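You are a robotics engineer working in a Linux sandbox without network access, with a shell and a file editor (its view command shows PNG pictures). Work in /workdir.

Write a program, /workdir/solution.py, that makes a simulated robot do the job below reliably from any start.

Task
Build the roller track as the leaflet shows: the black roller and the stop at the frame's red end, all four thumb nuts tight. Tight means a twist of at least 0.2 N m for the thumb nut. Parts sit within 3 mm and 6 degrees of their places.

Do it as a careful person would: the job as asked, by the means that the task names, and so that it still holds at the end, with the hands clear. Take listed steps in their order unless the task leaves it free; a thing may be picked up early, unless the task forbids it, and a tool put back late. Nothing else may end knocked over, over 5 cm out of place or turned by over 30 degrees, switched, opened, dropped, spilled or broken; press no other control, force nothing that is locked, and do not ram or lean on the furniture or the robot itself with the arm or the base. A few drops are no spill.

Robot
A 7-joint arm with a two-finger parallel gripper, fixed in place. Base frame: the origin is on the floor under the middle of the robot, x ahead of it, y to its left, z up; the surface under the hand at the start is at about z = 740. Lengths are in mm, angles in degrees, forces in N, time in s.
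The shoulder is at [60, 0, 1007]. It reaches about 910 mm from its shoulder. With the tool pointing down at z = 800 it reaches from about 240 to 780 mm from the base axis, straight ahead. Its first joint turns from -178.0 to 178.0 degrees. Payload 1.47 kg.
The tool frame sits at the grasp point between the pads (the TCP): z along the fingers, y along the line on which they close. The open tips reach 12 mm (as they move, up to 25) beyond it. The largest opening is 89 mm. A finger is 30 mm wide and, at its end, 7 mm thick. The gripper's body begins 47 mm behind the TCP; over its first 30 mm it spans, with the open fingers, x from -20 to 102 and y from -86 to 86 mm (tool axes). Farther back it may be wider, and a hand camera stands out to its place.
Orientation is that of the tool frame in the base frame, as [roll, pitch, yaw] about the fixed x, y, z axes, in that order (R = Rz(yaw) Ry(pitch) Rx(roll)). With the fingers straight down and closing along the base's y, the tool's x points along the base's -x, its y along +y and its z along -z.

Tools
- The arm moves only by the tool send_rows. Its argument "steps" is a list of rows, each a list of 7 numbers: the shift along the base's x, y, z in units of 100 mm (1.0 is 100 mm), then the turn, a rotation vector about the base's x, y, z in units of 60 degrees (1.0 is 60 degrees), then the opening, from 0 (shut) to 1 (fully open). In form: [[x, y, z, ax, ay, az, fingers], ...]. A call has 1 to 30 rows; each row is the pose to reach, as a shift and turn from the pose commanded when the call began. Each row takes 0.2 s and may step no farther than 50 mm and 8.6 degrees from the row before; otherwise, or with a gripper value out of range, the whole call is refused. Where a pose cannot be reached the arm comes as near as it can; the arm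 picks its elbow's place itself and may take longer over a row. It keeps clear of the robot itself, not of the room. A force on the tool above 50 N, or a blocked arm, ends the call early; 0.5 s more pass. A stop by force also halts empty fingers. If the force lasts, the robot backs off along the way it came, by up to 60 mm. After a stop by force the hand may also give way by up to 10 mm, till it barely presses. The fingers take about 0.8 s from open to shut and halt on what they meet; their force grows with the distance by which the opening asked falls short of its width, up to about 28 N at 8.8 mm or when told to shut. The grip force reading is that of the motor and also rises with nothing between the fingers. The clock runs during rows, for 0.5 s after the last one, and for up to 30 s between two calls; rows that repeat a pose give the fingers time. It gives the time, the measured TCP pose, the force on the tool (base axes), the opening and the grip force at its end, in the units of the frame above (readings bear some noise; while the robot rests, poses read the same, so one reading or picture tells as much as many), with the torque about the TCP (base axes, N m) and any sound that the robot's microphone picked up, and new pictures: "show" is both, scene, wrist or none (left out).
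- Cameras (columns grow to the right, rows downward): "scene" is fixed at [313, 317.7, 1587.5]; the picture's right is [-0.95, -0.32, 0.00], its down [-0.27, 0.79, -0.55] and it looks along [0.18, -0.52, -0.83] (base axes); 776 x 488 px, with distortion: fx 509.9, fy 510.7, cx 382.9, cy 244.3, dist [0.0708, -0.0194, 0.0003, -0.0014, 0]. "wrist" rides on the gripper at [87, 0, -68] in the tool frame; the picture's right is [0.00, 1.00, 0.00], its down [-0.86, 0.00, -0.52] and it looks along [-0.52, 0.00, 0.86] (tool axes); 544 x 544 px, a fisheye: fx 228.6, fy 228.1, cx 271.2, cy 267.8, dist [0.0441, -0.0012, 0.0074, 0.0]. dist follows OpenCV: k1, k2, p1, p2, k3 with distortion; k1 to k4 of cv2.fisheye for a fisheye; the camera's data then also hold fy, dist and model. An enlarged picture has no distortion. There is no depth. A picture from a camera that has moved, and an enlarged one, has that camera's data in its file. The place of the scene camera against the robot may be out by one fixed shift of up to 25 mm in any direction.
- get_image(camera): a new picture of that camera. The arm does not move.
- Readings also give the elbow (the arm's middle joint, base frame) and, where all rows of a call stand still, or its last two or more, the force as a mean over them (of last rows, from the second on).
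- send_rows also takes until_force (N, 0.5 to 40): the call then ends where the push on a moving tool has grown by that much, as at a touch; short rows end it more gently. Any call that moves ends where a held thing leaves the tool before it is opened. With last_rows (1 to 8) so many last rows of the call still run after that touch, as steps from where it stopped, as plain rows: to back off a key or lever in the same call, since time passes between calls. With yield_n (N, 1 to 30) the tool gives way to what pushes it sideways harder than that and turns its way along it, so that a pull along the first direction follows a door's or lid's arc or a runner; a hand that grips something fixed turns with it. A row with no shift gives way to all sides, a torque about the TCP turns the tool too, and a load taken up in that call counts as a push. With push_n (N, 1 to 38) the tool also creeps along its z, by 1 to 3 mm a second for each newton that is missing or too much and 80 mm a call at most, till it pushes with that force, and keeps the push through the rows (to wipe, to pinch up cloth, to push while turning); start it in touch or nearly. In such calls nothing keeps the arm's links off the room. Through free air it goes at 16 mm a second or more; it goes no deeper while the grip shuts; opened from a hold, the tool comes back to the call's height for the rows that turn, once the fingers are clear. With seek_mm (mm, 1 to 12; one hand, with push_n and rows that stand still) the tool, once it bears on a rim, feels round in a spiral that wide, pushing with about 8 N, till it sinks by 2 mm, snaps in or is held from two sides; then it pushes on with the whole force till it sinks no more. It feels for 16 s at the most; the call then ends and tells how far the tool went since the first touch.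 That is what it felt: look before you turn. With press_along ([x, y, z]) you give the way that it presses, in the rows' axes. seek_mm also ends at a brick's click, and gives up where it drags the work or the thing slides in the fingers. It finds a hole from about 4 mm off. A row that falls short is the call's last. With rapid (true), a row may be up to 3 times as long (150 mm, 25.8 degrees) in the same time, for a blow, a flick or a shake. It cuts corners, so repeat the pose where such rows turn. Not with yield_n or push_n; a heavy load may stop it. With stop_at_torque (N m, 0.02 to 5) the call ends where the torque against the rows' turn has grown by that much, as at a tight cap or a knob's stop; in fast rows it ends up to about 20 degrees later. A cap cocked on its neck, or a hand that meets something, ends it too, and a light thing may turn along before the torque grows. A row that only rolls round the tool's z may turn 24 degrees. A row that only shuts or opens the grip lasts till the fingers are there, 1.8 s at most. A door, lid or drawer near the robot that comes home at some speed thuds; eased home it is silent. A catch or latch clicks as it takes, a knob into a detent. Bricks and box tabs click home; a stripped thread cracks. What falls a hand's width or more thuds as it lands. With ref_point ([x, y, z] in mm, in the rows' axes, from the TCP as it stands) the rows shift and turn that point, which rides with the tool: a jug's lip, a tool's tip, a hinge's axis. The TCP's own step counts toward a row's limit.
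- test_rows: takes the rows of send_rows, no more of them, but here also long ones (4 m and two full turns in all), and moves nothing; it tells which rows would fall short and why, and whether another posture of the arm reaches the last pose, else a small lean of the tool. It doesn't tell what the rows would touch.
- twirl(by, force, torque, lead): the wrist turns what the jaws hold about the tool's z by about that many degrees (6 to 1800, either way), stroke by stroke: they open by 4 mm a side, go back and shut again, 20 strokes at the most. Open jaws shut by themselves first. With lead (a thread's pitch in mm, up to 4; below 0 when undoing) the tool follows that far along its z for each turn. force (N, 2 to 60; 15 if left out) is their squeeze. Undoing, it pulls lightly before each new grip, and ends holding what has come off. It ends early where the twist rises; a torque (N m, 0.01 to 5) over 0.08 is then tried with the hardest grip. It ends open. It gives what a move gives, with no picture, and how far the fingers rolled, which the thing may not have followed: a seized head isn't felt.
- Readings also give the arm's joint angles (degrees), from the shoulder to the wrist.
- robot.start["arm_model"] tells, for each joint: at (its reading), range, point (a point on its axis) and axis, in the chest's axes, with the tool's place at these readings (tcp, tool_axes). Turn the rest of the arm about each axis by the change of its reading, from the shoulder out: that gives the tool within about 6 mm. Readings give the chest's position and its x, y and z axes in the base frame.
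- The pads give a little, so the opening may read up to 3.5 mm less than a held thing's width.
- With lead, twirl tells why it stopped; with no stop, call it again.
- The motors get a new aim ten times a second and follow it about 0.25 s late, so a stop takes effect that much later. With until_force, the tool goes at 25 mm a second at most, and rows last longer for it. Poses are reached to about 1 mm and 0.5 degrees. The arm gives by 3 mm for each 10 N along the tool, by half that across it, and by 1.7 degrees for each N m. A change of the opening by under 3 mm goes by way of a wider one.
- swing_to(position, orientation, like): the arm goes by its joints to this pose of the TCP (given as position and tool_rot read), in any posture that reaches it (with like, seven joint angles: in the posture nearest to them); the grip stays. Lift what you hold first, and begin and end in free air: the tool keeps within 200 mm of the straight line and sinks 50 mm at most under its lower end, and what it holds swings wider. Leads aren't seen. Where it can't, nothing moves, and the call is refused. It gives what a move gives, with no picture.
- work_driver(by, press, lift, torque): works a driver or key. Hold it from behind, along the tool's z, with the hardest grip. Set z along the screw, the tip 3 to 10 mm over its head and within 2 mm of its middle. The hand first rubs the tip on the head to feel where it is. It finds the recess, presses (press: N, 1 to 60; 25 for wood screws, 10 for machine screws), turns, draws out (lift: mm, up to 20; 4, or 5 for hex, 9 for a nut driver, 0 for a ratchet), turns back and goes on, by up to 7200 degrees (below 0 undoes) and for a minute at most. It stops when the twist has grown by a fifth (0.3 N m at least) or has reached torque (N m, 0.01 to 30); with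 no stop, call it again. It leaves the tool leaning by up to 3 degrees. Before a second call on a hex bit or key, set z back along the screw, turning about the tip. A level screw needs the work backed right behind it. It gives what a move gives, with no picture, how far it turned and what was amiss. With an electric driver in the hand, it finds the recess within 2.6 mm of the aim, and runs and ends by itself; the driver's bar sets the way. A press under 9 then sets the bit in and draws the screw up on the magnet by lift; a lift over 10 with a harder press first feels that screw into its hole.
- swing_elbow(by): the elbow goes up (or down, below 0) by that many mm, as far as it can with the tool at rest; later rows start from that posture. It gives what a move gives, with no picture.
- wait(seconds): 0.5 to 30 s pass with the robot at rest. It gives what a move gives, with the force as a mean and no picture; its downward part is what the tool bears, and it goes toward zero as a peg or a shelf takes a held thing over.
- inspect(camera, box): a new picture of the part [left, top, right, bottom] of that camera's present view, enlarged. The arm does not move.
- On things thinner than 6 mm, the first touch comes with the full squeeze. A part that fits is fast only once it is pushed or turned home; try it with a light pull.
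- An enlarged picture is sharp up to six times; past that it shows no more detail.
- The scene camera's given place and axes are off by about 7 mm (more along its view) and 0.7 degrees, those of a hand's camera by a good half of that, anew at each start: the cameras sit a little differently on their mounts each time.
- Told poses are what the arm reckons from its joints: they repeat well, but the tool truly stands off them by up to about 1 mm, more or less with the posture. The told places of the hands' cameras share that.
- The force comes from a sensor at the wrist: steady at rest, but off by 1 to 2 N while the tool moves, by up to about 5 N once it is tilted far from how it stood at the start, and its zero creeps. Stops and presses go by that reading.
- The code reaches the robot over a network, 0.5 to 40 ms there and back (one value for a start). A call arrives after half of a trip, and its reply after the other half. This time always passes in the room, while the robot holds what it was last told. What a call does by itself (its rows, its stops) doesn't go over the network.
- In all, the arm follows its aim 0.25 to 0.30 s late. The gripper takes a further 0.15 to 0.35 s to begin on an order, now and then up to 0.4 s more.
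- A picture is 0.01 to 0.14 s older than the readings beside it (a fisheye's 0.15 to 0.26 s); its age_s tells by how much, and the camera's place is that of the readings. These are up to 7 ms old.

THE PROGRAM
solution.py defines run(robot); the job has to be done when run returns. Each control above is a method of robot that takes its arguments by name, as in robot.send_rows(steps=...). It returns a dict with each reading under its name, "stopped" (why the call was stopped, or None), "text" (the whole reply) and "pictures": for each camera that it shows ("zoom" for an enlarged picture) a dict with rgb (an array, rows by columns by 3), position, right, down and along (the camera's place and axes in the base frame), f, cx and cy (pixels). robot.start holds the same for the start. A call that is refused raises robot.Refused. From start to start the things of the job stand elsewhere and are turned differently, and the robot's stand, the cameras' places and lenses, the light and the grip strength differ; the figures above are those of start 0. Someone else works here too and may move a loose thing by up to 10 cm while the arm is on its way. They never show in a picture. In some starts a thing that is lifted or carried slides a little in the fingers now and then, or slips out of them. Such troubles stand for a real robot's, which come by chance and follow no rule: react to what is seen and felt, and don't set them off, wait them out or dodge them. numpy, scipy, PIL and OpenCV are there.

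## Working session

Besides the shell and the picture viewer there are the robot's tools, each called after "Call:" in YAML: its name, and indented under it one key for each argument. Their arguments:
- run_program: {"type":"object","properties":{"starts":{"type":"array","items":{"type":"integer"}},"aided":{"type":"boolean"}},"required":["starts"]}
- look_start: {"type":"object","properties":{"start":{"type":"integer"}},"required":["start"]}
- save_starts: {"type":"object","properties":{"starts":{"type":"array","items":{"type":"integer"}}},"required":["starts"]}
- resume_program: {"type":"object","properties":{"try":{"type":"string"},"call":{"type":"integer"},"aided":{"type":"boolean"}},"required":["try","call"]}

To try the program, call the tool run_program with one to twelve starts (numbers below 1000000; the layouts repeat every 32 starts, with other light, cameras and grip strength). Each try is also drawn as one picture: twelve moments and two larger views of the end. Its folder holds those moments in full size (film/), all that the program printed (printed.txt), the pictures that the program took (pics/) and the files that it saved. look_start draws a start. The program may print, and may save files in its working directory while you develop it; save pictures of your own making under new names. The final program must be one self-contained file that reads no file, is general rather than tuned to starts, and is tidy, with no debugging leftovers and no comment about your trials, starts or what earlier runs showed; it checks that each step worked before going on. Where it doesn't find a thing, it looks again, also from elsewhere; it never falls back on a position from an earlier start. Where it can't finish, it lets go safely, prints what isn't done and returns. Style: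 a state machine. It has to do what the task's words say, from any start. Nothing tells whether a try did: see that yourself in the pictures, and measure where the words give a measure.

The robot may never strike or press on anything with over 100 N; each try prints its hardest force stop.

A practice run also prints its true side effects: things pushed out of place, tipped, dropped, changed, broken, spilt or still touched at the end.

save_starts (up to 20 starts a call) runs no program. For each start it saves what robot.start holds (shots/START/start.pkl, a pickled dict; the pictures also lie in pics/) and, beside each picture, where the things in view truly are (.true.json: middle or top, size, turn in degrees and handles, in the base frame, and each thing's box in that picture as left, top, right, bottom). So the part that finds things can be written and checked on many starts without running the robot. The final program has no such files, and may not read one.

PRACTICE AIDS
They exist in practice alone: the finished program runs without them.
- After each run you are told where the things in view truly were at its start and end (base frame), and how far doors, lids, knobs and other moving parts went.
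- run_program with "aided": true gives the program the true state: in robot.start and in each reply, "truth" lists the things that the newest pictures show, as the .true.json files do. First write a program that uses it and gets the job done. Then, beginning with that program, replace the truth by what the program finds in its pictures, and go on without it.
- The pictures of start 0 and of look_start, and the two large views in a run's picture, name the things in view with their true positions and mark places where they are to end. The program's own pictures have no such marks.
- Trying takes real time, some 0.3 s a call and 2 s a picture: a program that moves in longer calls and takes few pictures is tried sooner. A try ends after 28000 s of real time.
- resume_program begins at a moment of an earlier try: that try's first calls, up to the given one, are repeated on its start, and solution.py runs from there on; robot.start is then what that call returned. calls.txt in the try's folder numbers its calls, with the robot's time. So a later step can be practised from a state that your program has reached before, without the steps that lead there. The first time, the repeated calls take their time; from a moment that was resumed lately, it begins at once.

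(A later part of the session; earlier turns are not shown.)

View /workdir/v/a.png

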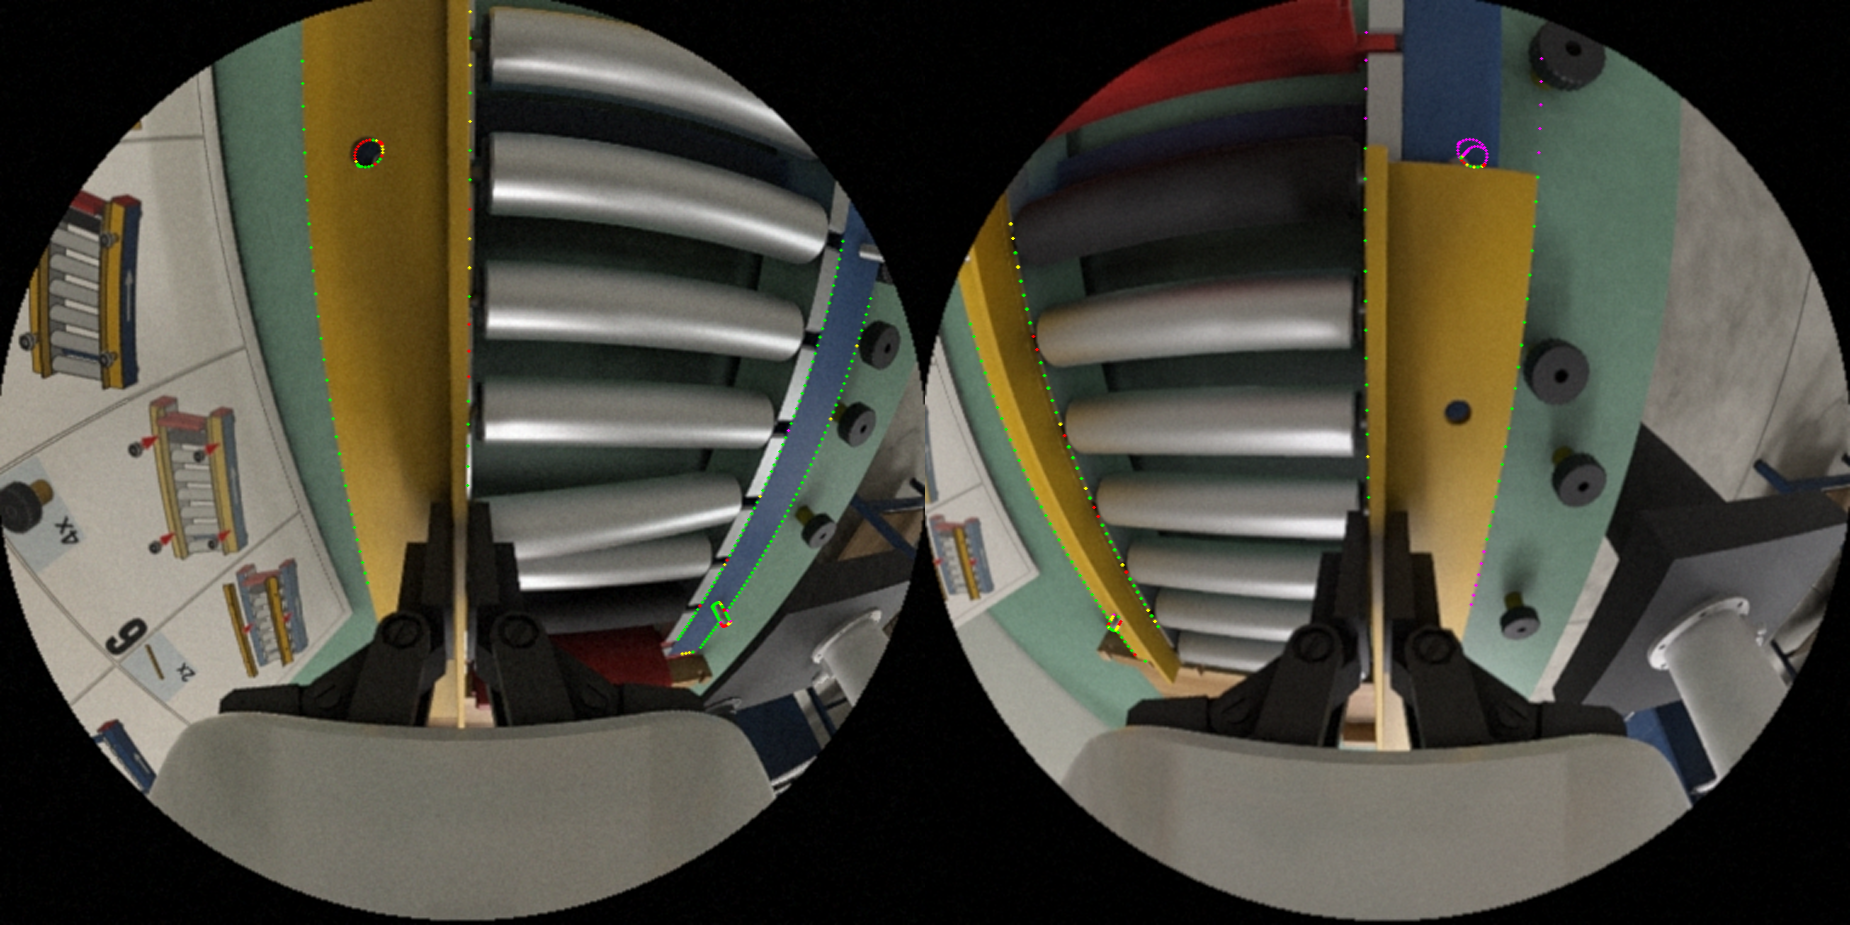

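```bash
cd /workdir; ls; wc -l src/*.py dev/*; cat src/a_geometry.py src/b_shapes.py
```

```text
dev
pics
runs
shots
solution.py
src
start0
v
  167 src/a_geometry.py
  213 src/b_shapes.py
  268 src/c_vision.py
  200 src/d_parts.py
   71 src/e_arm.py
  136 src/f_scene.py
  305 src/g_machine.py
    3 dev/build.sh
   24 dev/exp.py
   13 dev/held.py
   10 dev/layouts.py
   48 dev/lib0.py
   88 dev/lib1.py
   89 dev/lib2.py
   19 dev/mont.py
   17 dev/rect.py
    3 dev/show.sh
   12 dev/sum.py
   10 dev/t1.py
   17 dev/t2.py
   64 dev/trace.py
    8 dev/truth.py
   66 dev/use.py
 1851 total
from dataclasses import dataclass, replace
from functools import reduce
from itertools import product

import cv2
import numpy as np
from scipy.spatial.transform import Rotation

# --------------------------------------------------------------------------------------
# Geometry. A pose is a 4 x 4 matrix in the base frame; lengths in mm, angles in degrees.
# --------------------------------------------------------------------------------------
TABLE_Z = 740.0
SHOULDER = np.array([60.0, 0.0, 1007.0])
UP = np.array([0.0, 0.0, 1.0])
WRIST_LENGTH, WRIST_OFFSET = 246.8, 76.0
FULL_STRETCH, WRIST_RANGE = 645.0, 165.0


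def vec(*values):
    return np.array(values, float)


def norm(v):
    return float(np.linalg.norm(v))


def unit(v):
    return v / (np.linalg.norm(v, axis=-1, keepdims=True) + 1e-12)


def wrap(angle):
    return (angle + 180.0) % 360.0 - 180.0


def heading(v):
    return float(np.degrees(np.arctan2(v[1], v[0])))


def toward(angle):
    return vec(np.cos(np.radians(angle)), np.sin(np.radians(angle)), 0)


def azimuth(point):
    return heading(point - SHOULDER)


def radius(point):
    return norm((point - SHOULDER)[:2])


def turn(rotvec):
    return cv2.Rodrigues(np.radians(np.asarray(rotvec, float)))[0]


def rotvec_of(rot):
    return np.degrees(Rotation.from_matrix(rot).as_rotvec())


def pose(position=(0, 0, 0), rot=None):
    out = np.eye(4)
    out[:3, 3] = position
    if rot is not None:
        out[:3, :3] = rot
    return out


def flat_pose(x, y, z, yaw):
    return pose((x, y, z), turn((0, 0, yaw)))


def screw(six):
    return pose(six[:3], turn(six[3:]))


def inverse(p):
    return pose(-p[:3, :3].T @ p[:3, 3], p[:3, :3].T)


def apply(p, points):
    return np.asarray(points, float) @ p[:3, :3].T + p[:3, 3]


def shifted(p, shift):
    return pose(p[:3, 3] + shift, p[:3, :3])


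def place_of(p):
    return p[:3, 3].copy()


def yaw_of(p):
    return heading(p[:3, 0])


def levelled(p, z=TABLE_Z):
    return flat_pose(*p[:2, 3], z, yaw_of(p))


def gap(a, b):
    """Distance and angle between two poses."""
    return norm(a[:3, 3] - b[:3, 3]), norm(rotvec_of(a[:3, :3] @ b[:3, :3].T))


def tool_pose(position, yaw, pitch=0.0, roll=0.0):
    """Fingers down, the tool's x along yaw; pitch leans the fingertips toward that x, roll across it."""
    lean = turn((roll, 0, 0)) @ turn((0, -pitch, 0))
    return pose(position, turn((0, 0, yaw)) @ lean @ np.diag([1.0, -1.0, -1.0]))


def tool_angles(tool):
    """The inverse of tool_pose: yaw, pitch and roll."""
    yaw = heading(tool[:3, 1]) + 90
    lean = turn((0, 0, -yaw)) @ tool[:3, :3]
    return wrap(yaw), np.degrees(np.arcsin(lean[0, 2])), -np.degrees(np.arcsin(lean[2, 1]))


def stretch(tool):
    """How far from the shoulder the arm has to reach for a tool pose."""
    wrist = place_of(tool) - WRIST_LENGTH * tool[:3, 2] - SHOULDER
    along = wrist @ tool[:3, 2]
    return float(np.hypot(along, np.sqrt(max(wrist @ wrist - along ** 2, 0)) - WRIST_OFFSET))


def wrist_turn(tool):
    """The last joint's angle, near enough: zero with the camera pointing away from the robot."""
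    return wrap(azimuth(place_of(tool) - WRIST_LENGTH * tool[:3, 2]) - tool_angles(tool)[0])


def reachable(tool, margin=0.0):
    return stretch(tool) <= FULL_STRETCH - margin and abs(wrist_turn(tool)) <= WRIST_RANGE - margin


def drawn_in(tool):
    """The nearest pose toward the robot that the arm reaches."""
    while stretch(tool) > FULL_STRETCH - 1:
        tool = shifted(tool, -2 * toward(azimuth(place_of(tool))))
    return tool


def retreat(tool, distance):
    return shifted(tool, -distance * tool[:3, 2])


def straight(start, end, step=45.0, angle=7.5):
    """Poses along the straight line from one pose to another."""
    shift, rotvec = place_of(end) - place_of(start), rotvec_of(end[:3, :3] @ start[:3, :3].T)
    count = int(max(1, np.ceil(norm(shift) / step), np.ceil(norm(rotvec) / angle)))
    return [pose(place_of(start) + shift * k / count, turn(rotvec * k / count) @ start[:3, :3])
            for k in range(1, count + 1)]


def curved(start, end):
    """Poses along a curve round the robot that keeps within the arm's reach and the wrist's range."""
    def polar(tool):
        point, (yaw, pitch, roll) = place_of(tool), tool_angles(tool)
        return vec(azimuth(point), radius(point), point[2], wrap(yaw - azimuth(point)), pitch, roll)

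    def between(share):
        around, out, z, yaw, pitch, roll = first + share * (last - first)
        return drawn_in(tool_pose(SHOULDER * (1, 1, 0) + out * toward(around) + z * UP, around + yaw, pitch, roll))

    first, last = polar(start), polar(end)
    for count in range(1, 200):
        poses = [start] + [between(k / count) for k in range(1, count)] + [end]
        if all(gap(a, b)[0] < 47 and gap(a, b)[1] < 7.8 for a, b in zip(poses, poses[1:])):
            break
    return poses[1:]


# --------------------------------------------------------------------------------------
# Shapes of the things, as boxes and cylinders with a colour each.
# --------------------------------------------------------------------------------------
NOTHING, HAND, BLUE, RED, YELLOW, WOOD, PALE, STEEL, GREY, BLACK, BRASS, PAPER = range(12)
AXES = [np.roll(np.eye(3), -along, 0) for along in range(3)]


class Shape:
    """Casts rays at a thing and lists points on its edges, a step apart where a step is given."""

    def __init__(self):
        self.boxes, self.cylinders, self.holes = [], [], []

    def box(self, low, high, colour, step=None, fillet=0.0):
        self.boxes.append((np.minimum(low, high) * 1.0, np.maximum(low, high) * 1.0, colour, step, fillet))
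        return self

    def cylinder(self, first, second, size, colour, step=None, hollow=False):
        """From one end's middle to the other's, along an axis; a hollow one is a hole through a box."""
        along = int(np.argmax(np.abs(np.subtract(second, first))))
        ends = np.minimum(first, second) * 1.0, np.maximum(first, second) * 1.0
        (self.holes if hollow else self.cylinders).append((*ends, along, size / 2, colour, step))
        return self

    def joined(self, other, where, edges=False):
        """A copy with another shape added, which stands square to this one."""
        both = Shape()
        both.boxes, both.cylinders, both.holes = list(self.boxes), list(self.cylinders), list(self.holes)
        for low, high, colour, step, fillet in other.boxes:
            both.box(*apply(where, (low, high)), colour, edges and step, fillet)
        for group in (other.cylinders, other.holes):
            for low, high, _, size, colour, step in group:
                both.cylinder(*apply(where, (low, high)), 2 * size, colour, edges and step, group is other.holes)
        return both

    def cast(self, eye, rays):
        """Depth and colour of the first surface along each unit ray."""
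        depth, colour = np.full(len(rays), np.inf), np.full(len(rays), NOTHING)
        rays = np.where(np.abs(rays) < 1e-9, 1e-9, rays)

        def span(low, high, along, size):
            across = [i for i in range(3) if i != along]
            start, flat = (eye - low)[across], rays[:, across]
            a, b = (flat ** 2).sum(1), flat @ start
            root = np.sqrt(np.maximum(b * b - a * (start @ start - size ** 2), 0))
            first, second = (low - eye)[along] / rays[:, along], (high - eye)[along] / rays[:, along]
            return (np.maximum((-b - root) / a, np.minimum(first, second)),
                    np.minimum((-b + root) / a, np.maximum(first, second)))

        def enter(near, far, own):
            hit = (near < far) & (near > 0) & (near < depth)
            depth[hit], colour[hit] = near[hit], own

        gaps = [span(*hole[:4]) for hole in self.holes]
        for low, high, own, _, _ in self.boxes:
            a, b = (low - eye) / rays, (high - eye) / rays
            near, far = np.minimum(a, b).max(1), np.maximum(a, b).min(1)
            for start, end in gaps:
                near = np.where((start <= near + 1e-6) & (near < end), end + 1e-6, near)
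            enter(near, far, own)
        for low, high, along, size, own, _ in self.cylinders:
            enter(*span(low, high, along, size), own)
        return depth, colour

    def distance(self, points):
        """How far each point is from the surface, negative inside."""
        outside = [np.maximum(low - points, points - high) for low, high, *_ in self.boxes]
        for low, high, along, size, _, _ in self.cylinders:
            aside = np.linalg.norm(np.delete(points - low, along, 1), axis=1) - size
            outside.append(np.column_stack([aside, np.maximum(low - points, points - high)[:, along]]))
        return np.min([np.linalg.norm(np.maximum(d, 0), axis=1) + np.minimum(d.max(1), 0) for d in outside], 0)

    def edges(self, eye):
        """Columns of point, tangent, direction of the rounded corner, fillet and colour."""
        rows = []
        for low, high, colour, step, fillet in self.boxes:
            for along, a, b in product(range(3 if step else 0), (1, -1), (1, -1)):
                axis, first, second = AXES[along]
                corner, half = a * first + b * second, (high - low)[along] / 2 - 1 - fillet
                if half > 0 and (corner[2] >= 0 or high[2] - low[2] > 1):
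                    steps = np.linspace(-half, half, int(2 * half / step) + 3)[1:-1, None]
                    rows.append(((low + high + corner * (high - low)) / 2 + steps * axis, axis, corner, fillet, colour))
        for low, high, along, size, colour, step in self.cylinders + self.holes:
            if not step:
                continue
            axis, first, second = AXES[along]
            angles = np.linspace(0, 2 * np.pi, max(12, int(2 * np.pi * size / step)), endpoint=False)[:, None]
            spokes = np.cos(angles) * first + np.sin(angles) * second
            rows += [(end + size * spokes, np.cross(axis, spokes), 0, 0, colour) for end in (low, high)]
            offset = (eye - low) * (1 - axis)
            share = size / max(norm(offset), size + 0.01)
            for side in (1, -1):
                spoke = share * unit(offset) + side * np.sqrt(1 - share ** 2) * np.cross(axis, unit(offset))
                line = np.linspace(low, high, int(norm(high - low) / step / 2) + 3)[1:-1]
                rows.append((line + size * spoke, axis, 0, 0, colour))
        return [np.concatenate([np.broadcast_to(row[k], row[0].shape if k < 3 else len(row[0])) for row in rows])
                for k in range(5)]


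def grid(xs, ys, zs):
    return np.array(list(product(np.atleast_1d(xs), np.atleast_1d(ys), np.atleast_1d(zs))), float)


def finger_reach(width):
    """How far the fingertips stand beyond the TCP at an opening."""
    return float(np.interp(width, (0, 18, 31, 45, 60, 75, 89), (24.6, 25.1, 24.8, 23.5, 21.2, 17.5, 12.2)))


def hand_shape(width):
    """A generous outline of the fingers and the gripper's body, in the tool frame, to mask them in pictures."""
    shape, tip = Shape(), finger_reach(width)
    for side in (1, -1):
        inner = side * (width / 2 - 0.5)
        shape.box((-16.5, inner, tip - 48), (16.5, inner + side * 9, tip + 1.5), HAND)
        shape.box((-12, inner, tip - 60), (12, inner + side * 17, tip - 8), HAND)
        shape.box((-16, inner - side * 0.5, -70), (16, inner + side * 24, tip - 38), HAND)
        shape.box((-16, side * min(width / 2 - 1, 15), -70), (16, inner + side * 45, tip - 48), HAND)
    for y in range(-80, 80, 20):
        shape.box((-20, y, -120), (24, y + 20, -45), HAND)
    return shape


def hand_points(width):
    """Points on the fingers, the gripper's body, the camera and the wrist, in the tool frame."""
    tip, sides = finger_reach(width), vec(1, -1)[:, None]

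    def pair(xs, offsets, zs):
        return grid(xs, (sides * (width / 2 + vec(*offsets))).ravel(), zs)

    return np.concatenate([
        pair((-15, -5, 5, 15), (0, 7), tip - vec(0, 7, 14, 28)), pair((-9, 9), (13,), tip - vec(15, 28)),
        pair((-15, 15), (0, 20), -20), pair((-15, 15), (44,), -47), grid((-20, 10, 40), (-50, 0, 50), (-47, -100)),
        grid((70, 102), (-22, 0, 22), (-47, -70, -95)), grid((-50, 0, 50), (-50, 0, 50), (-150, -200, -250))])


# The frame: origin on the table under its middle, x toward the red end.
FRAME_TOP = 50.0
SLOT_X = 44.0 * (np.arange(8) - 3.5)
STUDS = grid((-110, 110), (-96, 96), FRAME_TOP)
STUD = Shape().cylinder((0, 0, 0), (0, 0, 15.5), 6, GREY, 0.8)


def frame_shape():
    shape = Shape()
    for side in (1, -1):
        shape.box((-172, 81 * side, 10), (172, 111 * side, FRAME_TOP), BLUE, 4, 0.8)
        shape.box((172, 71 * side, 10), (178, 111 * side, FRAME_TOP), RED, 3, 1.5)
        shape.box((-172, 71 * side, 10), (172, 81 * side, FRAME_TOP), STEEL)
        shape.box((119 * side, -71, 0), (143 * side, 71, 18), BLUE)
    for stud in STUDS:
        shape = shape.joined(STUD, pose(stud), True)
    return shape


def roller_shape(colour):
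    """Origin in the middle of the axle, x along it."""
    shape = Shape().cylinder((-65, 0, 0), (65, 0, 0), 28, colour, 2.5)
    for side in (1, -1):
        shape.cylinder((65 * side, 0, 0), (68 * side, 0, 0), 24, BLACK, 1.5)
        shape.cylinder((68 * side, 0, 0), (79.5 * side, 0, 0), 6, STEEL)
    return shape


def stand_shape(slots, half_width, height):
    """A wooden stand: a board with a slotted wall at both ends of x, whose top looks paler than the rest."""
    shape = Shape().box((-87, -half_width, 0), (87, half_width, 4), WOOD)
    ends = np.r_[-half_width, np.add.outer(slots, (-4.4, 4.4)).ravel(), half_width].reshape(-1, 2)
    for side in (1, -1):
        shape.box((71 * side, -half_width, 0), (87 * side, half_width, height - 10), WOOD)
        for first, last in ends:
            shape.box((71 * side, first, height - 10), (87 * side, last, height - 0.1), WOOD)
            shape.box((71 * side, first, height - 0.1), (87 * side, last, height), PALE, 5)
    return shape


FRAME = frame_shape()
STEEL_ROLLER, BLACK_ROLLER = roller_shape(STEEL), roller_shape(BLACK)
RACK_Y = 53.0 * np.arange(-3, 4)
RACK, HOLDER = stand_shape(RACK_Y, 172, 30), stand_shape([0], 18, 27)
RACK_PLACES = [pose((0, y, 23)) for y in RACK_Y]
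STOP = (Shape().box((-69, -3, 0), (69, 3, 40), RED, 4, 0.5).box((-79.5, -3, 8), (79.5, 3, 22), RED, 1.5, 0.5)
        .box((-66, -6, 38), (66, 6, 54), RED, 2, 3))
STOP_IN_HOLDER = HOLDER.joined(STOP, pose(7 * UP), True)
FULL_RACK = reduce(lambda shape, place: shape.joined(STEEL_ROLLER, place), RACK_PLACES, RACK)
RAIL = (Shape().box((-172, -2, 0), (172, 36, 4), YELLOW, 6, 0.5).box((-172, -2, 0), (172, 2, 20), YELLOW, 6, 0.5)
        .cylinder((-110, 21, 0), (-110, 21, 4), 7.5, YELLOW, 0.8, hollow=True)
        .cylinder((110, 21, 0), (110, 21, 4), 7.5, YELLOW, 0.8, hollow=True))
NUT = Shape().cylinder((0, 0, 0), (0, 0, 18), 12, BRASS, 1.5).cylinder((0, 0, 18), (0, 0, 30), 26.4, BLACK, 1.5)


# Marks for a coarse search: a colour, points on a thing that show it and points round it that don't.
def bar_marks(colour, length, ys, zs, aside, beyond):
    along = np.linspace(-length, length, 11)
    return colour, grid(along, ys, zs), np.concatenate([grid(along[::2], aside, zs), grid((-beyond, beyond), ys, zs)])


def ring(size, z):
    return np.array([size * toward(angle) + z * UP for angle in range(0, 360, 30)])


FRAME_MARKS = bar_marks(BLUE, 165, (-104, -88, 88, 104), 50, (-135, -40, 40, 135), 190)
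RAIL_MARKS = bar_marks(YELLOW, 166, (-13, 0, 13), 6, (-30, 30), 182)
STOP_MARKS = bar_marks(RED, 62, (-3, 3), 55, (-22, 22), 88)
RACK_MARKS = (WOOD, grid((-79, 79), np.r_[-168, 53 * np.arange(-2.5, 3), 168], 30),
              np.concatenate([grid((-104, 104), (-150, -50, 50, 150), 30), grid((-79, -79, 79, 79), (-186, 186), 30)]))
NUT_MARKS = BLACK, np.concatenate([ring(4, 28), ring(9, 28)]), ring(23, 28)
LEAFLET_MARKS = (PAPER, np.concatenate([grid(np.linspace(-200, 200, 11), z / 2, z) for z in (10, 50)]),
                 np.concatenate([grid(np.linspace(-200, 200, 9), -6, 0), grid((-222, 222), (0, 5, 10), 10),
                                 grid((-222, 222), (20, 25), 50)]))
LEAFLET = Shape().box((-213, 0, 0), (213, 40, 300), PAPER)
LEAFLET_LEAN = screw((0, 0, 0, -26.6, 0, 0))
```

```bash
cd /workdir; cat src/c_vision.py src/d_parts.py
```

```text
# --------------------------------------------------------------------------------------
# Pictures: colours, and fitting a shape's edges to what a camera saw.
# --------------------------------------------------------------------------------------
TABLE_COLOUR = vec(0.40, 0.55, 0.45)


def ramp(values, low, high):
    return np.clip((values - low) / (high - low), 0, 1).astype(np.float32)


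def table_colour(rgb):
    """The colour of the green table top in a picture, or None where little of it shows."""
    pixels = rgb[::3, ::3].reshape(-1, 3).astype(float) + 1
    pixels = pixels[(pixels.min(1) > 25) & (pixels.max(1) < 245)]
    tint = np.log(pixels[:, [0, 2]] / pixels[:, [1]])
    green = (tint.sum(1) < -0.25) & (tint[:, 0] < 0.0) & (tint[:, 1] < 0.12) & (tint[:, 1] > -0.65)
    if green.sum() < 600:
        return None
    centre = np.median(tint[green], 0)
    for _ in range(3):
        green = np.linalg.norm(tint - centre, axis=1) < 0.1
        if green.sum() < 300:
            return None
        centre = np.median(tint[green], 0)
    return np.exp(vec(centre[0], 0, centre[1])) * np.percentile(pixels[green, 1], 70)


class View:
    """A picture with its camera. Colours are scaled so that the table has its usual colour."""

    def __init__(self, picture, table, mount, tool, width):
        self.picture, self.tool, self.width = picture, tool, width
        axes = np.column_stack([picture["right"], picture["down"], picture["along"]])
        self.told = pose(picture["position"], Rotation.from_matrix(axes).as_matrix())
        self.set_mount(mount)
        self.rgb = (picture["rgb"] * (TABLE_COLOUR / table)).astype(np.float32)
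        self.scores = {}

    def set_mount(self, mount):
        self.camera, self.free = self.told @ screw(mount), None

    def project(self, points, camera=None):
        pic = self.picture
        x, y, z = np.moveaxis(apply(inverse(self.camera if camera is None else camera), points), -1, 0)
        off = np.hypot(x, y) + 1e-9
        angle = np.minimum(np.arctan2(off, z), 1.6)
        scale = angle * np.polyval([*pic["dist"][::-1], 1], angle ** 2) / off
        return np.stack([pic["f"] * x * scale + pic["cx"], pic["fy"] * y * scale + pic["cy"]], -1)

    def shows(self, pixels):
        """Whether pixels lie within the lens's circle and clear of the hand."""
        if self.free is None:
            free = np.zeros(self.rgb.shape[:2], np.uint8)
            cv2.circle(free, (int(self.picture["cx"]), int(self.picture["cy"])), len(free) // 2 - 9, 1, -1)
            for low, high, *_ in hand_shape(self.width).boxes:
                outline = self.project(apply(self.tool, grid(*np.linspace(low, high, 5).T)))
                cv2.fillConvexPoly(free, cv2.convexHull(np.round(outline).astype(np.int32)), 0)
            free[:4], free[-4:], free[:, :4], free[:, -4:] = 0, 0, 0, 0
            self.free = free.astype(np.float32)
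        return self.sample(self.free, pixels) > 0.9

    def score(self, colour):
        """How much each pixel looks like a colour, from 0 to 1."""
        if colour not in self.scores:
            smooth = cv2.GaussianBlur(self.rgb, (0, 0), 0.6)
            r, g, b = np.moveaxis(np.log(smooth + 0.03), -1, 0)
            light = smooth.mean(-1)
            green = ramp(g - r, 0.08, 0.2) * ramp(g - b, 0.0, 0.1)
            warm = ramp(r - g, -0.15, 0.0) * ramp(r - g, 0.9, 0.6) * ramp(r - b, 0.2, 0.45) * ramp(g - b, 1.1, 0.8)
            self.scores[colour] = {
                NOTHING: lambda: green,
                BLUE: lambda: ramp(b - np.maximum(r, g), 0.0, 0.2) * ramp(b - r, 0.1, 0.35),
                RED: lambda: ramp(r - g, 0.35, 0.8),
                YELLOW: lambda: ramp(g - b, 0.45, 0.95) * ramp(r - g, 0.7, 0.45) * ramp(r - g, -0.1, 0.05),
                BRASS: lambda: ramp(g - b, 0.3, 0.6) * ramp(r - g, -0.2, -0.05),
                WOOD: lambda: warm,
                PALE: lambda: warm * ramp(light, 0.25, 0.62),
                PAPER: lambda: ramp(light, 0.35, 0.5) * ramp(np.hypot(r - g, g - b), 0.3, 0.2),
                GREY: lambda: ramp(np.abs(r - b), 0.6, 0.2) * ramp(light, 0.15, 0.35) * (1 - green),
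                BLACK: lambda: ramp(light, 0.42, 0.24) * ramp(np.hypot(r - g, g - b), 0.33, 0.15),
            }[colour]()
        return self.scores[colour]

    def sample(self, image, pixels):
        spots = np.atleast_3d(pixels[None] if pixels.ndim == 2 else pixels).astype(np.float32)
        values = cv2.remap(image, spots[..., 0], spots[..., 1], cv2.INTER_LINEAR, borderMode=cv2.BORDER_REPLICATE)
        return values[0] if pixels.ndim == 2 else values


def cast(things, eye, targets):
    """Depth and colour of what is seen first from the eye toward each target."""
    rays = unit(targets - eye)
    depth, colour = np.full(len(rays), np.inf), np.full(len(rays), NOTHING)
    for shape, where in things:
        near, own = shape.cast(apply(inverse(where), eye), rays @ where[:3, :3])
        colour = np.where(near < depth, own, colour)
        depth = np.minimum(near, depth)
    return depth, colour


def visible_edges(view, shape, where, others=()):
    """Edge points of a shape (in its own frame) at which its colour ends, their normals in the picture, colours."""
    eye = place_of(view.camera)
    points, tangents, corners, fillets, colours = shape.edges(apply(inverse(where), eye))
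    keep = view.shows(view.project(apply(where, points)))
    if not keep.any():
        return points[keep], np.zeros((0, 2)), colours[keep]
    points, tangents, corners, fillets, colours = (a[keep] for a in (points, tangents, corners, fillets, colours))
    world, along = apply(where, points), tangents @ where[:3, :3].T
    distance = np.linalg.norm(world - eye, axis=1)
    across = np.cross(along, unit(world - eye))
    steep = np.linalg.norm(across, axis=1) > 0.25
    across = unit(across)
    pixel = (distance / 230)[:, None]
    things = [(shape, where), *others]
    probes = np.concatenate([world + across * pixel * k for k in (-2.5, -0.3, 0.3, 2.5)])
    depth, seen = (a.reshape(4, -1) for a in cast(things, eye, probes))
    own = seen == colours
    outward = (own[0] & own[1] & ~own[2] & ~own[3]).astype(int) - (own[3] & own[2] & ~own[1] & ~own[0])
    keep = steep & (outward != 0) & (depth[1:3].min(0) > distance - 5)
    keep &= view.shows(view.project(probes)).reshape(4, -1).all(0)
    across = across * outward[:, None]
    local = across @ where[:3, :3]
    rounded = (local * corners).sum(1) > 0.9
    points = points + (fillets * rounded)[:, None] * (local - corners)
    world = apply(where, points)
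    here = view.project(world)
    normals = unit(view.project(world + along * 0.1) - here)[:, ::-1] * (1, -1)
    normals *= np.sign((normals * (view.project(world + across * 0.1) - here)).sum(1))[:, None]
    return points[keep], normals[keep], colours[keep]


def find_edges(view, pixels, normals, colours, reach):
    """Searches along each normal for where its colour ends; gives the offsets, NaN where none is seen."""
    offsets = np.arange(-reach - 3, reach + 3.1, 0.5)
    lines = pixels[:, None] + offsets[:, None] * normals[:, None]
    kernel = vec(1, 1, 1, 1, 0.5, 0, -0.5, -1, -1, -1, -1)[None] / 4.5
    drop = np.zeros(lines.shape[:2], np.float32)
    for colour in np.unique(colours):
        profile = view.sample(view.rgb if colour == STEEL else view.score(colour), lines[colours == colour])
        step = cv2.filter2D(profile, -1, kernel, borderType=cv2.BORDER_REPLICATE)
        drop[colours == colour] = ramp(np.linalg.norm(step, axis=2), 0.03, 0.15) if colour == STEEL else step
    best = np.argmax(drop * (np.abs(offsets) <= reach) * (1 - 0.3 * np.abs(offsets) / reach), 1)
    strength, found = drop[np.arange(len(best)), best], offsets[best]
    near = np.arange(-2.5, 2.6, 0.5)
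    for _ in range(2):
        rgb = view.sample(view.rgb, pixels[:, None] + (found[:, None] + near)[..., None] * normals[:, None])
        contrast = rgb[:, :2].mean(1) - rgb[:, -2:].mean(1)
        slope = np.maximum(((rgb[:, :-1] - rgb[:, 1:]) * contrast[:, None]).sum(-1), 0) ** 2 + 1e-12
        found = found + (slope * (near[:-1] + 0.25)).sum(1) / slope.sum(1)
    return np.where(strength > 0.25, found, np.nan)


def solve(residuals, start, spread, tolerance):
    """Robust least squares near a start value, with a weak pull toward zero of the given spread."""
    value, pull = np.array(start, float), np.diag(0.25 / np.asarray(spread, float) ** 2)
    base = residuals(value)
    slopes = np.column_stack([(residuals(value + step) - base) / 0.01 for step in 0.01 * np.eye(len(value))])
    change = np.zeros(len(value))
    for limit in tolerance * vec(4, 2, 1, 1, 1, 1):
        weighted = slopes.T / (1 + ((base + slopes @ change) / limit) ** 2) ** 2
        change = -np.linalg.solve(weighted @ slopes + pull, weighted @ base + pull @ value)
    return value + change


def match(view, shape, where, others, reach):
    """Pairs the shape's visible edge points with edges of the picture."""
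    points, normals, colours = visible_edges(view, shape, where, others)
    if not len(points):
        return points, normals, np.zeros((0, 2)), np.zeros(0)
    pixels = view.project(apply(where, points))
    offsets = find_edges(view, pixels, normals, colours, reach)
    found = np.isfinite(offsets)
    return points[found], normals[found], (pixels + offsets[:, None] * normals)[found], offsets


@dataclass
class Fit:
    where: np.ndarray
    share: float = 0.0      # of the shape's visible edge points, those that the picture bears out
    support: float = 0.0    # their number, less half of the others


def judged(where, offsets):
    agree = np.abs(offsets) < 1.2
    return Fit(where, float(agree.mean()), float(1.5 * agree.sum() - 0.5 * len(agree))) if len(agree) >= 12 else Fit(where)


def on_table(size=30.0, angle=10.0):
    """How far a thing that lies flat may be from its guess: shifts and turns about its own axes."""
    return vec(size, size, 0.02, 0.005, 0.005, angle)


def fit(view, shape, guess, spread, others=(), reaches=(12, 6, 3, 2)):
    """The pose near a guess at which a shape's edges meet the picture's."""
    value = np.zeros(6)
    for reach in reaches:
        points, normals, targets, offsets = match(view, shape, guess @ screw(value), others, reach)
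        if len(points) < 10:
            return Fit(guess)

        def residuals(six):
            return ((view.project(apply(guess @ screw(six), points)) - targets) * normals).sum(1)

        value = solve(residuals, value, spread, max(0.8, reach / 3))
    where = guess @ screw(value)
    return judged(where, match(view, shape, where, others, 3)[3])


def fit_held(view, shape, guess):
    """Fits a part between the pads, where it can only slide along its x and z and pivot about its y."""
    best = Fit(guess)
    for x, z, pitch in product((0, 8, -8, 16, -16), (0, -7, 7, -14), (0, 5, -5, 12, -12)):
        start = guess @ screw((x, 0, z, 0, pitch, 0))
        attempt = fit(view, shape, start, (8, 0.2, 5, 0.02, 6, 0.05), (), (10, 5, 3))
        best = max(best, attempt, key=lambda found: found.share)
        if best.share > 0.8:
            break
    return fit(view, shape, best.where, (2, 1, 2, 0.5, 2, 0.5), (), (3, 2, 2))


def calibrate(views, frame):
    """The hand camera's offset on its mount and the frame's pose, from several views of the frame."""
    value = np.zeros(9)
    for reach in (20, 12, 6, 3, 2, 2):
        for view in views:
            view.set_mount(value[:6])
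        pairs = [match(view, FRAME, frame @ flat_pose(*value[6:8], 0, value[8]), (), reach) for view in views]

        def residuals(nine):
            where = frame @ flat_pose(*nine[6:8], 0, nine[8])
            return np.concatenate([
                ((view.project(apply(where, points), view.told @ screw(nine[:6])) - targets) * normals).sum(1)
                for view, (points, normals, targets, _) in zip(views, pairs)])

        value = solve(residuals, value, (4, 4, 6, 0.6, 0.6, 0.6, 20, 20, 5), max(0.8, reach / 3))
    for view in views:
        view.set_mount(value[:6])
    return value[:6], judged(frame @ flat_pose(*value[6:8], 0, value[8]), np.concatenate([pair[3] for pair in pairs]))


def search(view, marks, centre, span, yaws, cell=4.0):
    """Flat poses near a point at which marks inside a thing show its colour and marks round it don't; best first."""
    colour, inside, outside = marks
    points = np.concatenate([inside, outside])
    weights = np.r_[np.full(len(inside), 1 / len(inside)), np.full(len(outside), -1 / len(outside))]
    half, margin = int(span / cell), int(np.hypot(points[:, 0], points[:, 1]).max() / cell) + 1
    axis, size = cell * np.arange(-half - margin, half + margin + 1), 2 * half + 1
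    maps = {}
    for z in np.unique(points[:, 2]):
        plane = np.dstack(np.broadcast_arrays(centre[0] + axis[:, None], centre[1] + axis, TABLE_Z + z))
        pixels = view.project(plane)
        maps[z] = np.where(view.shows(pixels), view.sample(view.score(colour), pixels), np.float32(0.3))
    scores = np.zeros((len(yaws), size, size), np.float32)
    for score, yaw in zip(scores, yaws):
        cells = np.round(points @ turn((0, 0, yaw))[:2].T / cell).astype(int) + margin
        for (i, j), z, weight in zip(cells, points[:, 2], weights):
            score += np.float32(weight) * maps[z][i:i + size, j:j + size]
    best, found = scores.max(0), []
    while len(found) < 8 and best.max() > 0.3:
        i, j = np.unravel_index(np.argmax(best), best.shape)
        x, y = centre[0] + axis[margin + i], centre[1] + axis[margin + j]
        found.append((flat_pose(x, y, TABLE_Z, yaws[np.argmax(scores[:, i, j])]), float(best[i, j])))
        apart = int(24 / cell)
        best[max(i - apart, 0):i + apart + 1, max(j - apart, 0):j + apart + 1] = 0
    return found


# --------------------------------------------------------------------------------------
# The parts: how each is found and held, and where it belongs.
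# --------------------------------------------------------------------------------------
@dataclass(eq=False)
class Kind:
    name: str
    shape: Shape
    width: float        # what the fingers close on
    opening: float      # the fingers' gap on the way to the part
    loosened: float     # their gap when they let go of it
    grip_z: float       # height on the part at which the pads bear
    tip_z: float        # height on the part down to which the fingertips go
    offset: float       # how far from its middle it may be held
    entry: float        # how far over its seat it may first touch the frame
    span: float         # between the two places at which it bears on the frame
    carry_z: float      # height of its origin over the table on the way
    marks: tuple = None


STEEL_KIND = Kind("steel roller", STEEL_ROLLER, 27.5, 40, 33, 0, -12, 30, 12, 152, 97)
BLACK_KIND = replace(STEEL_KIND, name="black roller", shape=BLACK_ROLLER)
STOP_KIND = Kind("stop", STOP, 12, 30, 22, 46, 31, 45, 12, 152, 85, STOP_MARKS)
RAIL_KIND = Kind("rail", RAIL, 4, 16, 14, 14, 7, 45, 16, 220, 105, RAIL_MARKS)
NUT_KIND = Kind("thumb nut", NUT, 26.5, 42, 36, 24, 14, 0, 6, 0, 105, NUT_MARKS)


@dataclass(eq=False)
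class Part:
    kind: Kind
    where: np.ndarray
    slot: int = None    # its place in the rack


@dataclass(eq=False)
class Step:
    name: str
    kind: Kind
    seat: np.ndarray    # the part's pose on the frame
    done: bool = False


def leaflet_steps(far):
    """The leaflet's steps in their order; far is the sign of the frame's y on the side away from the robot."""
    steps = [Step(f"{kind.name} in slot {k + 1}", kind, flat_pose(SLOT_X[k], 0, 30 if k == 7 else 41, 90))
             for k, kind in enumerate([STEEL_KIND] * 6 + [BLACK_KIND, STOP_KIND])]
    sides = ("far", far), ("near", -far)
    steps += [Step(f"{name} rail", RAIL_KIND, flat_pose(0, 75 * side, FRAME_TOP, 90 - 90 * side)) for name, side in sides]
    return steps + [Step(f"thumb nut on the {name} rail at the {end} end", NUT_KIND, pose((x, 96 * side, 60)))
                    for name, side in sides for end, x in (("red", 110), ("plain", -110))]


# --------------------------------------------------------------------------------------
# Planning: grips that the arm reaches, ways that keep clear of things.
# --------------------------------------------------------------------------------------
def clearance(points, things):
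    """The least distance of points from the table and from things, given as pairs of shape and pose."""
    points = points.reshape(-1, 3)
    return min([points[:, 2].min() - TABLE_Z] + [shape.distance(apply(inverse(where), points)).min() for shape, where in things])


def swept(poses, points):
    return np.array([apply(p, points) for p in poses])


def outline(shape):
    """Points spread over a shape, for keeping it clear of others."""
    spans = [(low, high) for low, high, *_ in shape.boxes]
    spans += [(low - size * (1 - AXES[along][0]), high + size * (1 - AXES[along][0])) for low, high, along, size, *_ in shape.cylinders]
    return np.concatenate([grid(*(np.linspace(a, b, int((b - a) / 30) + 2) for a, b in zip(*span))) for span in spans])


def hold_pose(kind, yaw, pitch, offset=0.0, grip_z=None, tip_z=None):
    """The tool in a part's frame: the pads' lowest corner at tip_z, their middle at the offset at height grip_z."""
    grip_z, tip_z = kind.grip_z if grip_z is None else grip_z, kind.tip_z if tip_z is None else tip_z
    lean, height = np.radians(max(abs(pitch), 0.01)), grip_z - tip_z
    middle = min(height / np.sin(lean), 30) / np.cos(lean) / 2 - height * np.tan(lean)
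    side = 1 if pitch >= 0 else -1
    corner = vec(offset, 0, tip_z) - side * middle * toward(yaw)
    return tool_pose(corner, yaw, pitch) @ pose((15 * side, 0, -finger_reach(kind.width)))


@dataclass
class Grip:
    cost: float
    part: Part
    pick: np.ndarray    # the tool's pose at which the fingers close
    up: np.ndarray      # the way along which it comes and goes
    held: np.ndarray    # the part in the tool frame
    turn: float         # the part's turn about the vertical against its seat

    def over(self):
        return drawn_in(shifted(self.pick, 60 * self.up))


def reach_cost(tool, up):
    """What speaks against a pose and the way to it, or infinity where the arm can't get there."""
    poses = tool, shifted(tool, 30 * up)
    spare = FULL_STRETCH - max(stretch(p) for p in poses)
    wrist = WRIST_RANGE - abs(wrist_turn(tool))
    cramped = 250 - radius(place_of(tool) - WRIST_LENGTH * tool[:3, 2])
    if spare < 3 or wrist < 3 or cramped > 70:
        return np.inf
    return max(18 - spare, 0) + 0.2 * max(40 - wrist, 0) + 0.2 * max(cramped, 0)


def grips(part, seat, things, seat_things):
    """The best grip with which a part can be taken from where it lies and set on its seat, or None."""
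    kind = part.kind
    offsets = sorted({0.0, *(kind.offset * np.linspace(-1, 1, 7))}, key=abs)
    round_part = kind is NUT_KIND
    seat_turns = np.arange(0, 360, 15) if round_part else (0,) if kind is RAIL_KIND else (0, 180)
    settings = []
    for yaw, pitch, offset in product((0, 180), range(-40, 41, 5), offsets):
        if round_part and (yaw or pitch < 0):
            continue
        hold = hold_pose(kind, yaw, pitch, offset)
        for angle in seat_turns:
            tool = seat @ flat_pose(0, 0, 0, angle) @ hold
            cost = max(pitch, -2 * pitch) + 0.4 * abs(offset) + 0.02 * abs(wrist_turn(tool)) + reach_cost(tool, UP)
            settings.append((cost, hold, angle, tool))
    best = None
    for cost, hold, angle, tool in sorted(settings, key=lambda setting: setting[0]):
        if cost >= (best.cost if best else np.inf):
            break
        for extra, pick, up in takings(part, hold, (best.cost if best else np.inf) - cost, wrist_turn(tool)):
            way = [shifted(pick, k * up) for k in (0, 6, 12, 24, 48)]
            if clearance(swept(way, hand_points(kind.opening)), [(kind.shape, part.where), *things]) < 1:
                continue
            if clearance(apply(tool, hand_points(kind.loosened)), seat_things) > 0.5:
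                best = Grip(cost + extra, part, pick, up, inverse(hold), angle)
            break
    return best


def takings(part, hold, budget, wrist):
    """Tool poses that take a part with a hold, rolled about its length where need be; the cheapest first."""
    kind, options = part.kind, []
    pivot = pose((0, 0, kind.grip_z))
    if kind is NUT_KIND:
        turns = [(0, azimuth(place_of(part.where)) - yaw_of(part.where) + yaw) for yaw in range(-150, 151, 15)]
    else:
        turns = [(roll, 0) for roll in range(-40, 41, 4) if 2 * abs(roll) < budget and (kind is not RAIL_KIND or abs(roll) < 30)]
    for roll, yaw in turns:
        leaning = part.where @ pivot @ screw((0, 0, 0, roll, 0, yaw)) @ inverse(pivot)
        pick = leaning @ hold
        if kind is RAIL_KIND:
            pick = shifted(pick, max(0, TABLE_Z + 6 - apply(pick, hand_points(kind.opening))[:, 2].min()) * UP)
        cost = 2 * abs(roll) + 0.01 * abs(wrist_turn(pick) - wrist) + reach_cost(pick, leaning[:3, 2])
        if cost < budget:
            options.append((cost, pick, leaning[:3, 2]))
    return sorted(options, key=lambda option: option[0])


def route(start, end, points, things):
    """A way between two poses in free air, drawn toward the robot as far as things in between call for."""
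    def pulled(tool, out):
        return shifted(tool, min(0, out - radius(place_of(tool))) * toward(azimuth(place_of(tool))))

    ways, widest = [], max(radius(place_of(start)), radius(place_of(end)))
    for out in [widest, *np.arange(widest - 40, 290, -40)]:
        stops = [start, pulled(start, out), pulled(end, out), end]
        way = [p for a, b in zip(stops, stops[1:]) if max(gap(a, b)) > 0.01 for p in curved(a, b)] or [end]
        ways.append((clearance(swept(way, points), things), way))
        if ways[-1][0] > 12:
            break
    return max(ways, key=lambda pair: pair[0])[1]


@dataclass
class Strokes:
    """How the hand turns a nut: about a centre, at a pitch, clockwise from the first yaw to the last."""
    centre: np.ndarray
    pitch: float
    first: float = 0.0
    last: float = 0.0

    def pose(self, yaw):
        """The fingertips stay just over the rail's lip, the pads on the nut's head."""
        return pose((*self.centre[:2], TABLE_Z)) @ hold_pose(NUT_KIND, yaw, self.pitch, 0, 81, 73.5)

    def yaw(self, tool):
        middle = (self.first + self.last) / 2
        return middle + wrap(tool_angles(tool)[0] - middle)


def plan_strokes(stud, things):
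    """The longest and most upright strokes that the arm can make about a stud, or None."""
    options, outward = [], azimuth(stud)
    for pitch in (0, 10, 15, 20, 25, 30, 35, 40):
        run = []
        for yaw in outward + np.arange(150, -151, -5):
            tool = Strokes(stud, pitch).pose(yaw)
            fine = reachable(shifted(tool, 5 * UP), 3) and clearance(apply(tool, hand_points(36)), things) > 8
            run = run[-48:] + [yaw] if fine else []
            if len(run) > 8:
                cost = 1500 / len(run) + 1.5 * pitch + 0.02 * abs(run[0] + run[-1] - 2 * outward)
                options.append((cost, pitch, run[0], run[-1]))
    return Strokes(stud, *min(options)[1:]) if options else None
```

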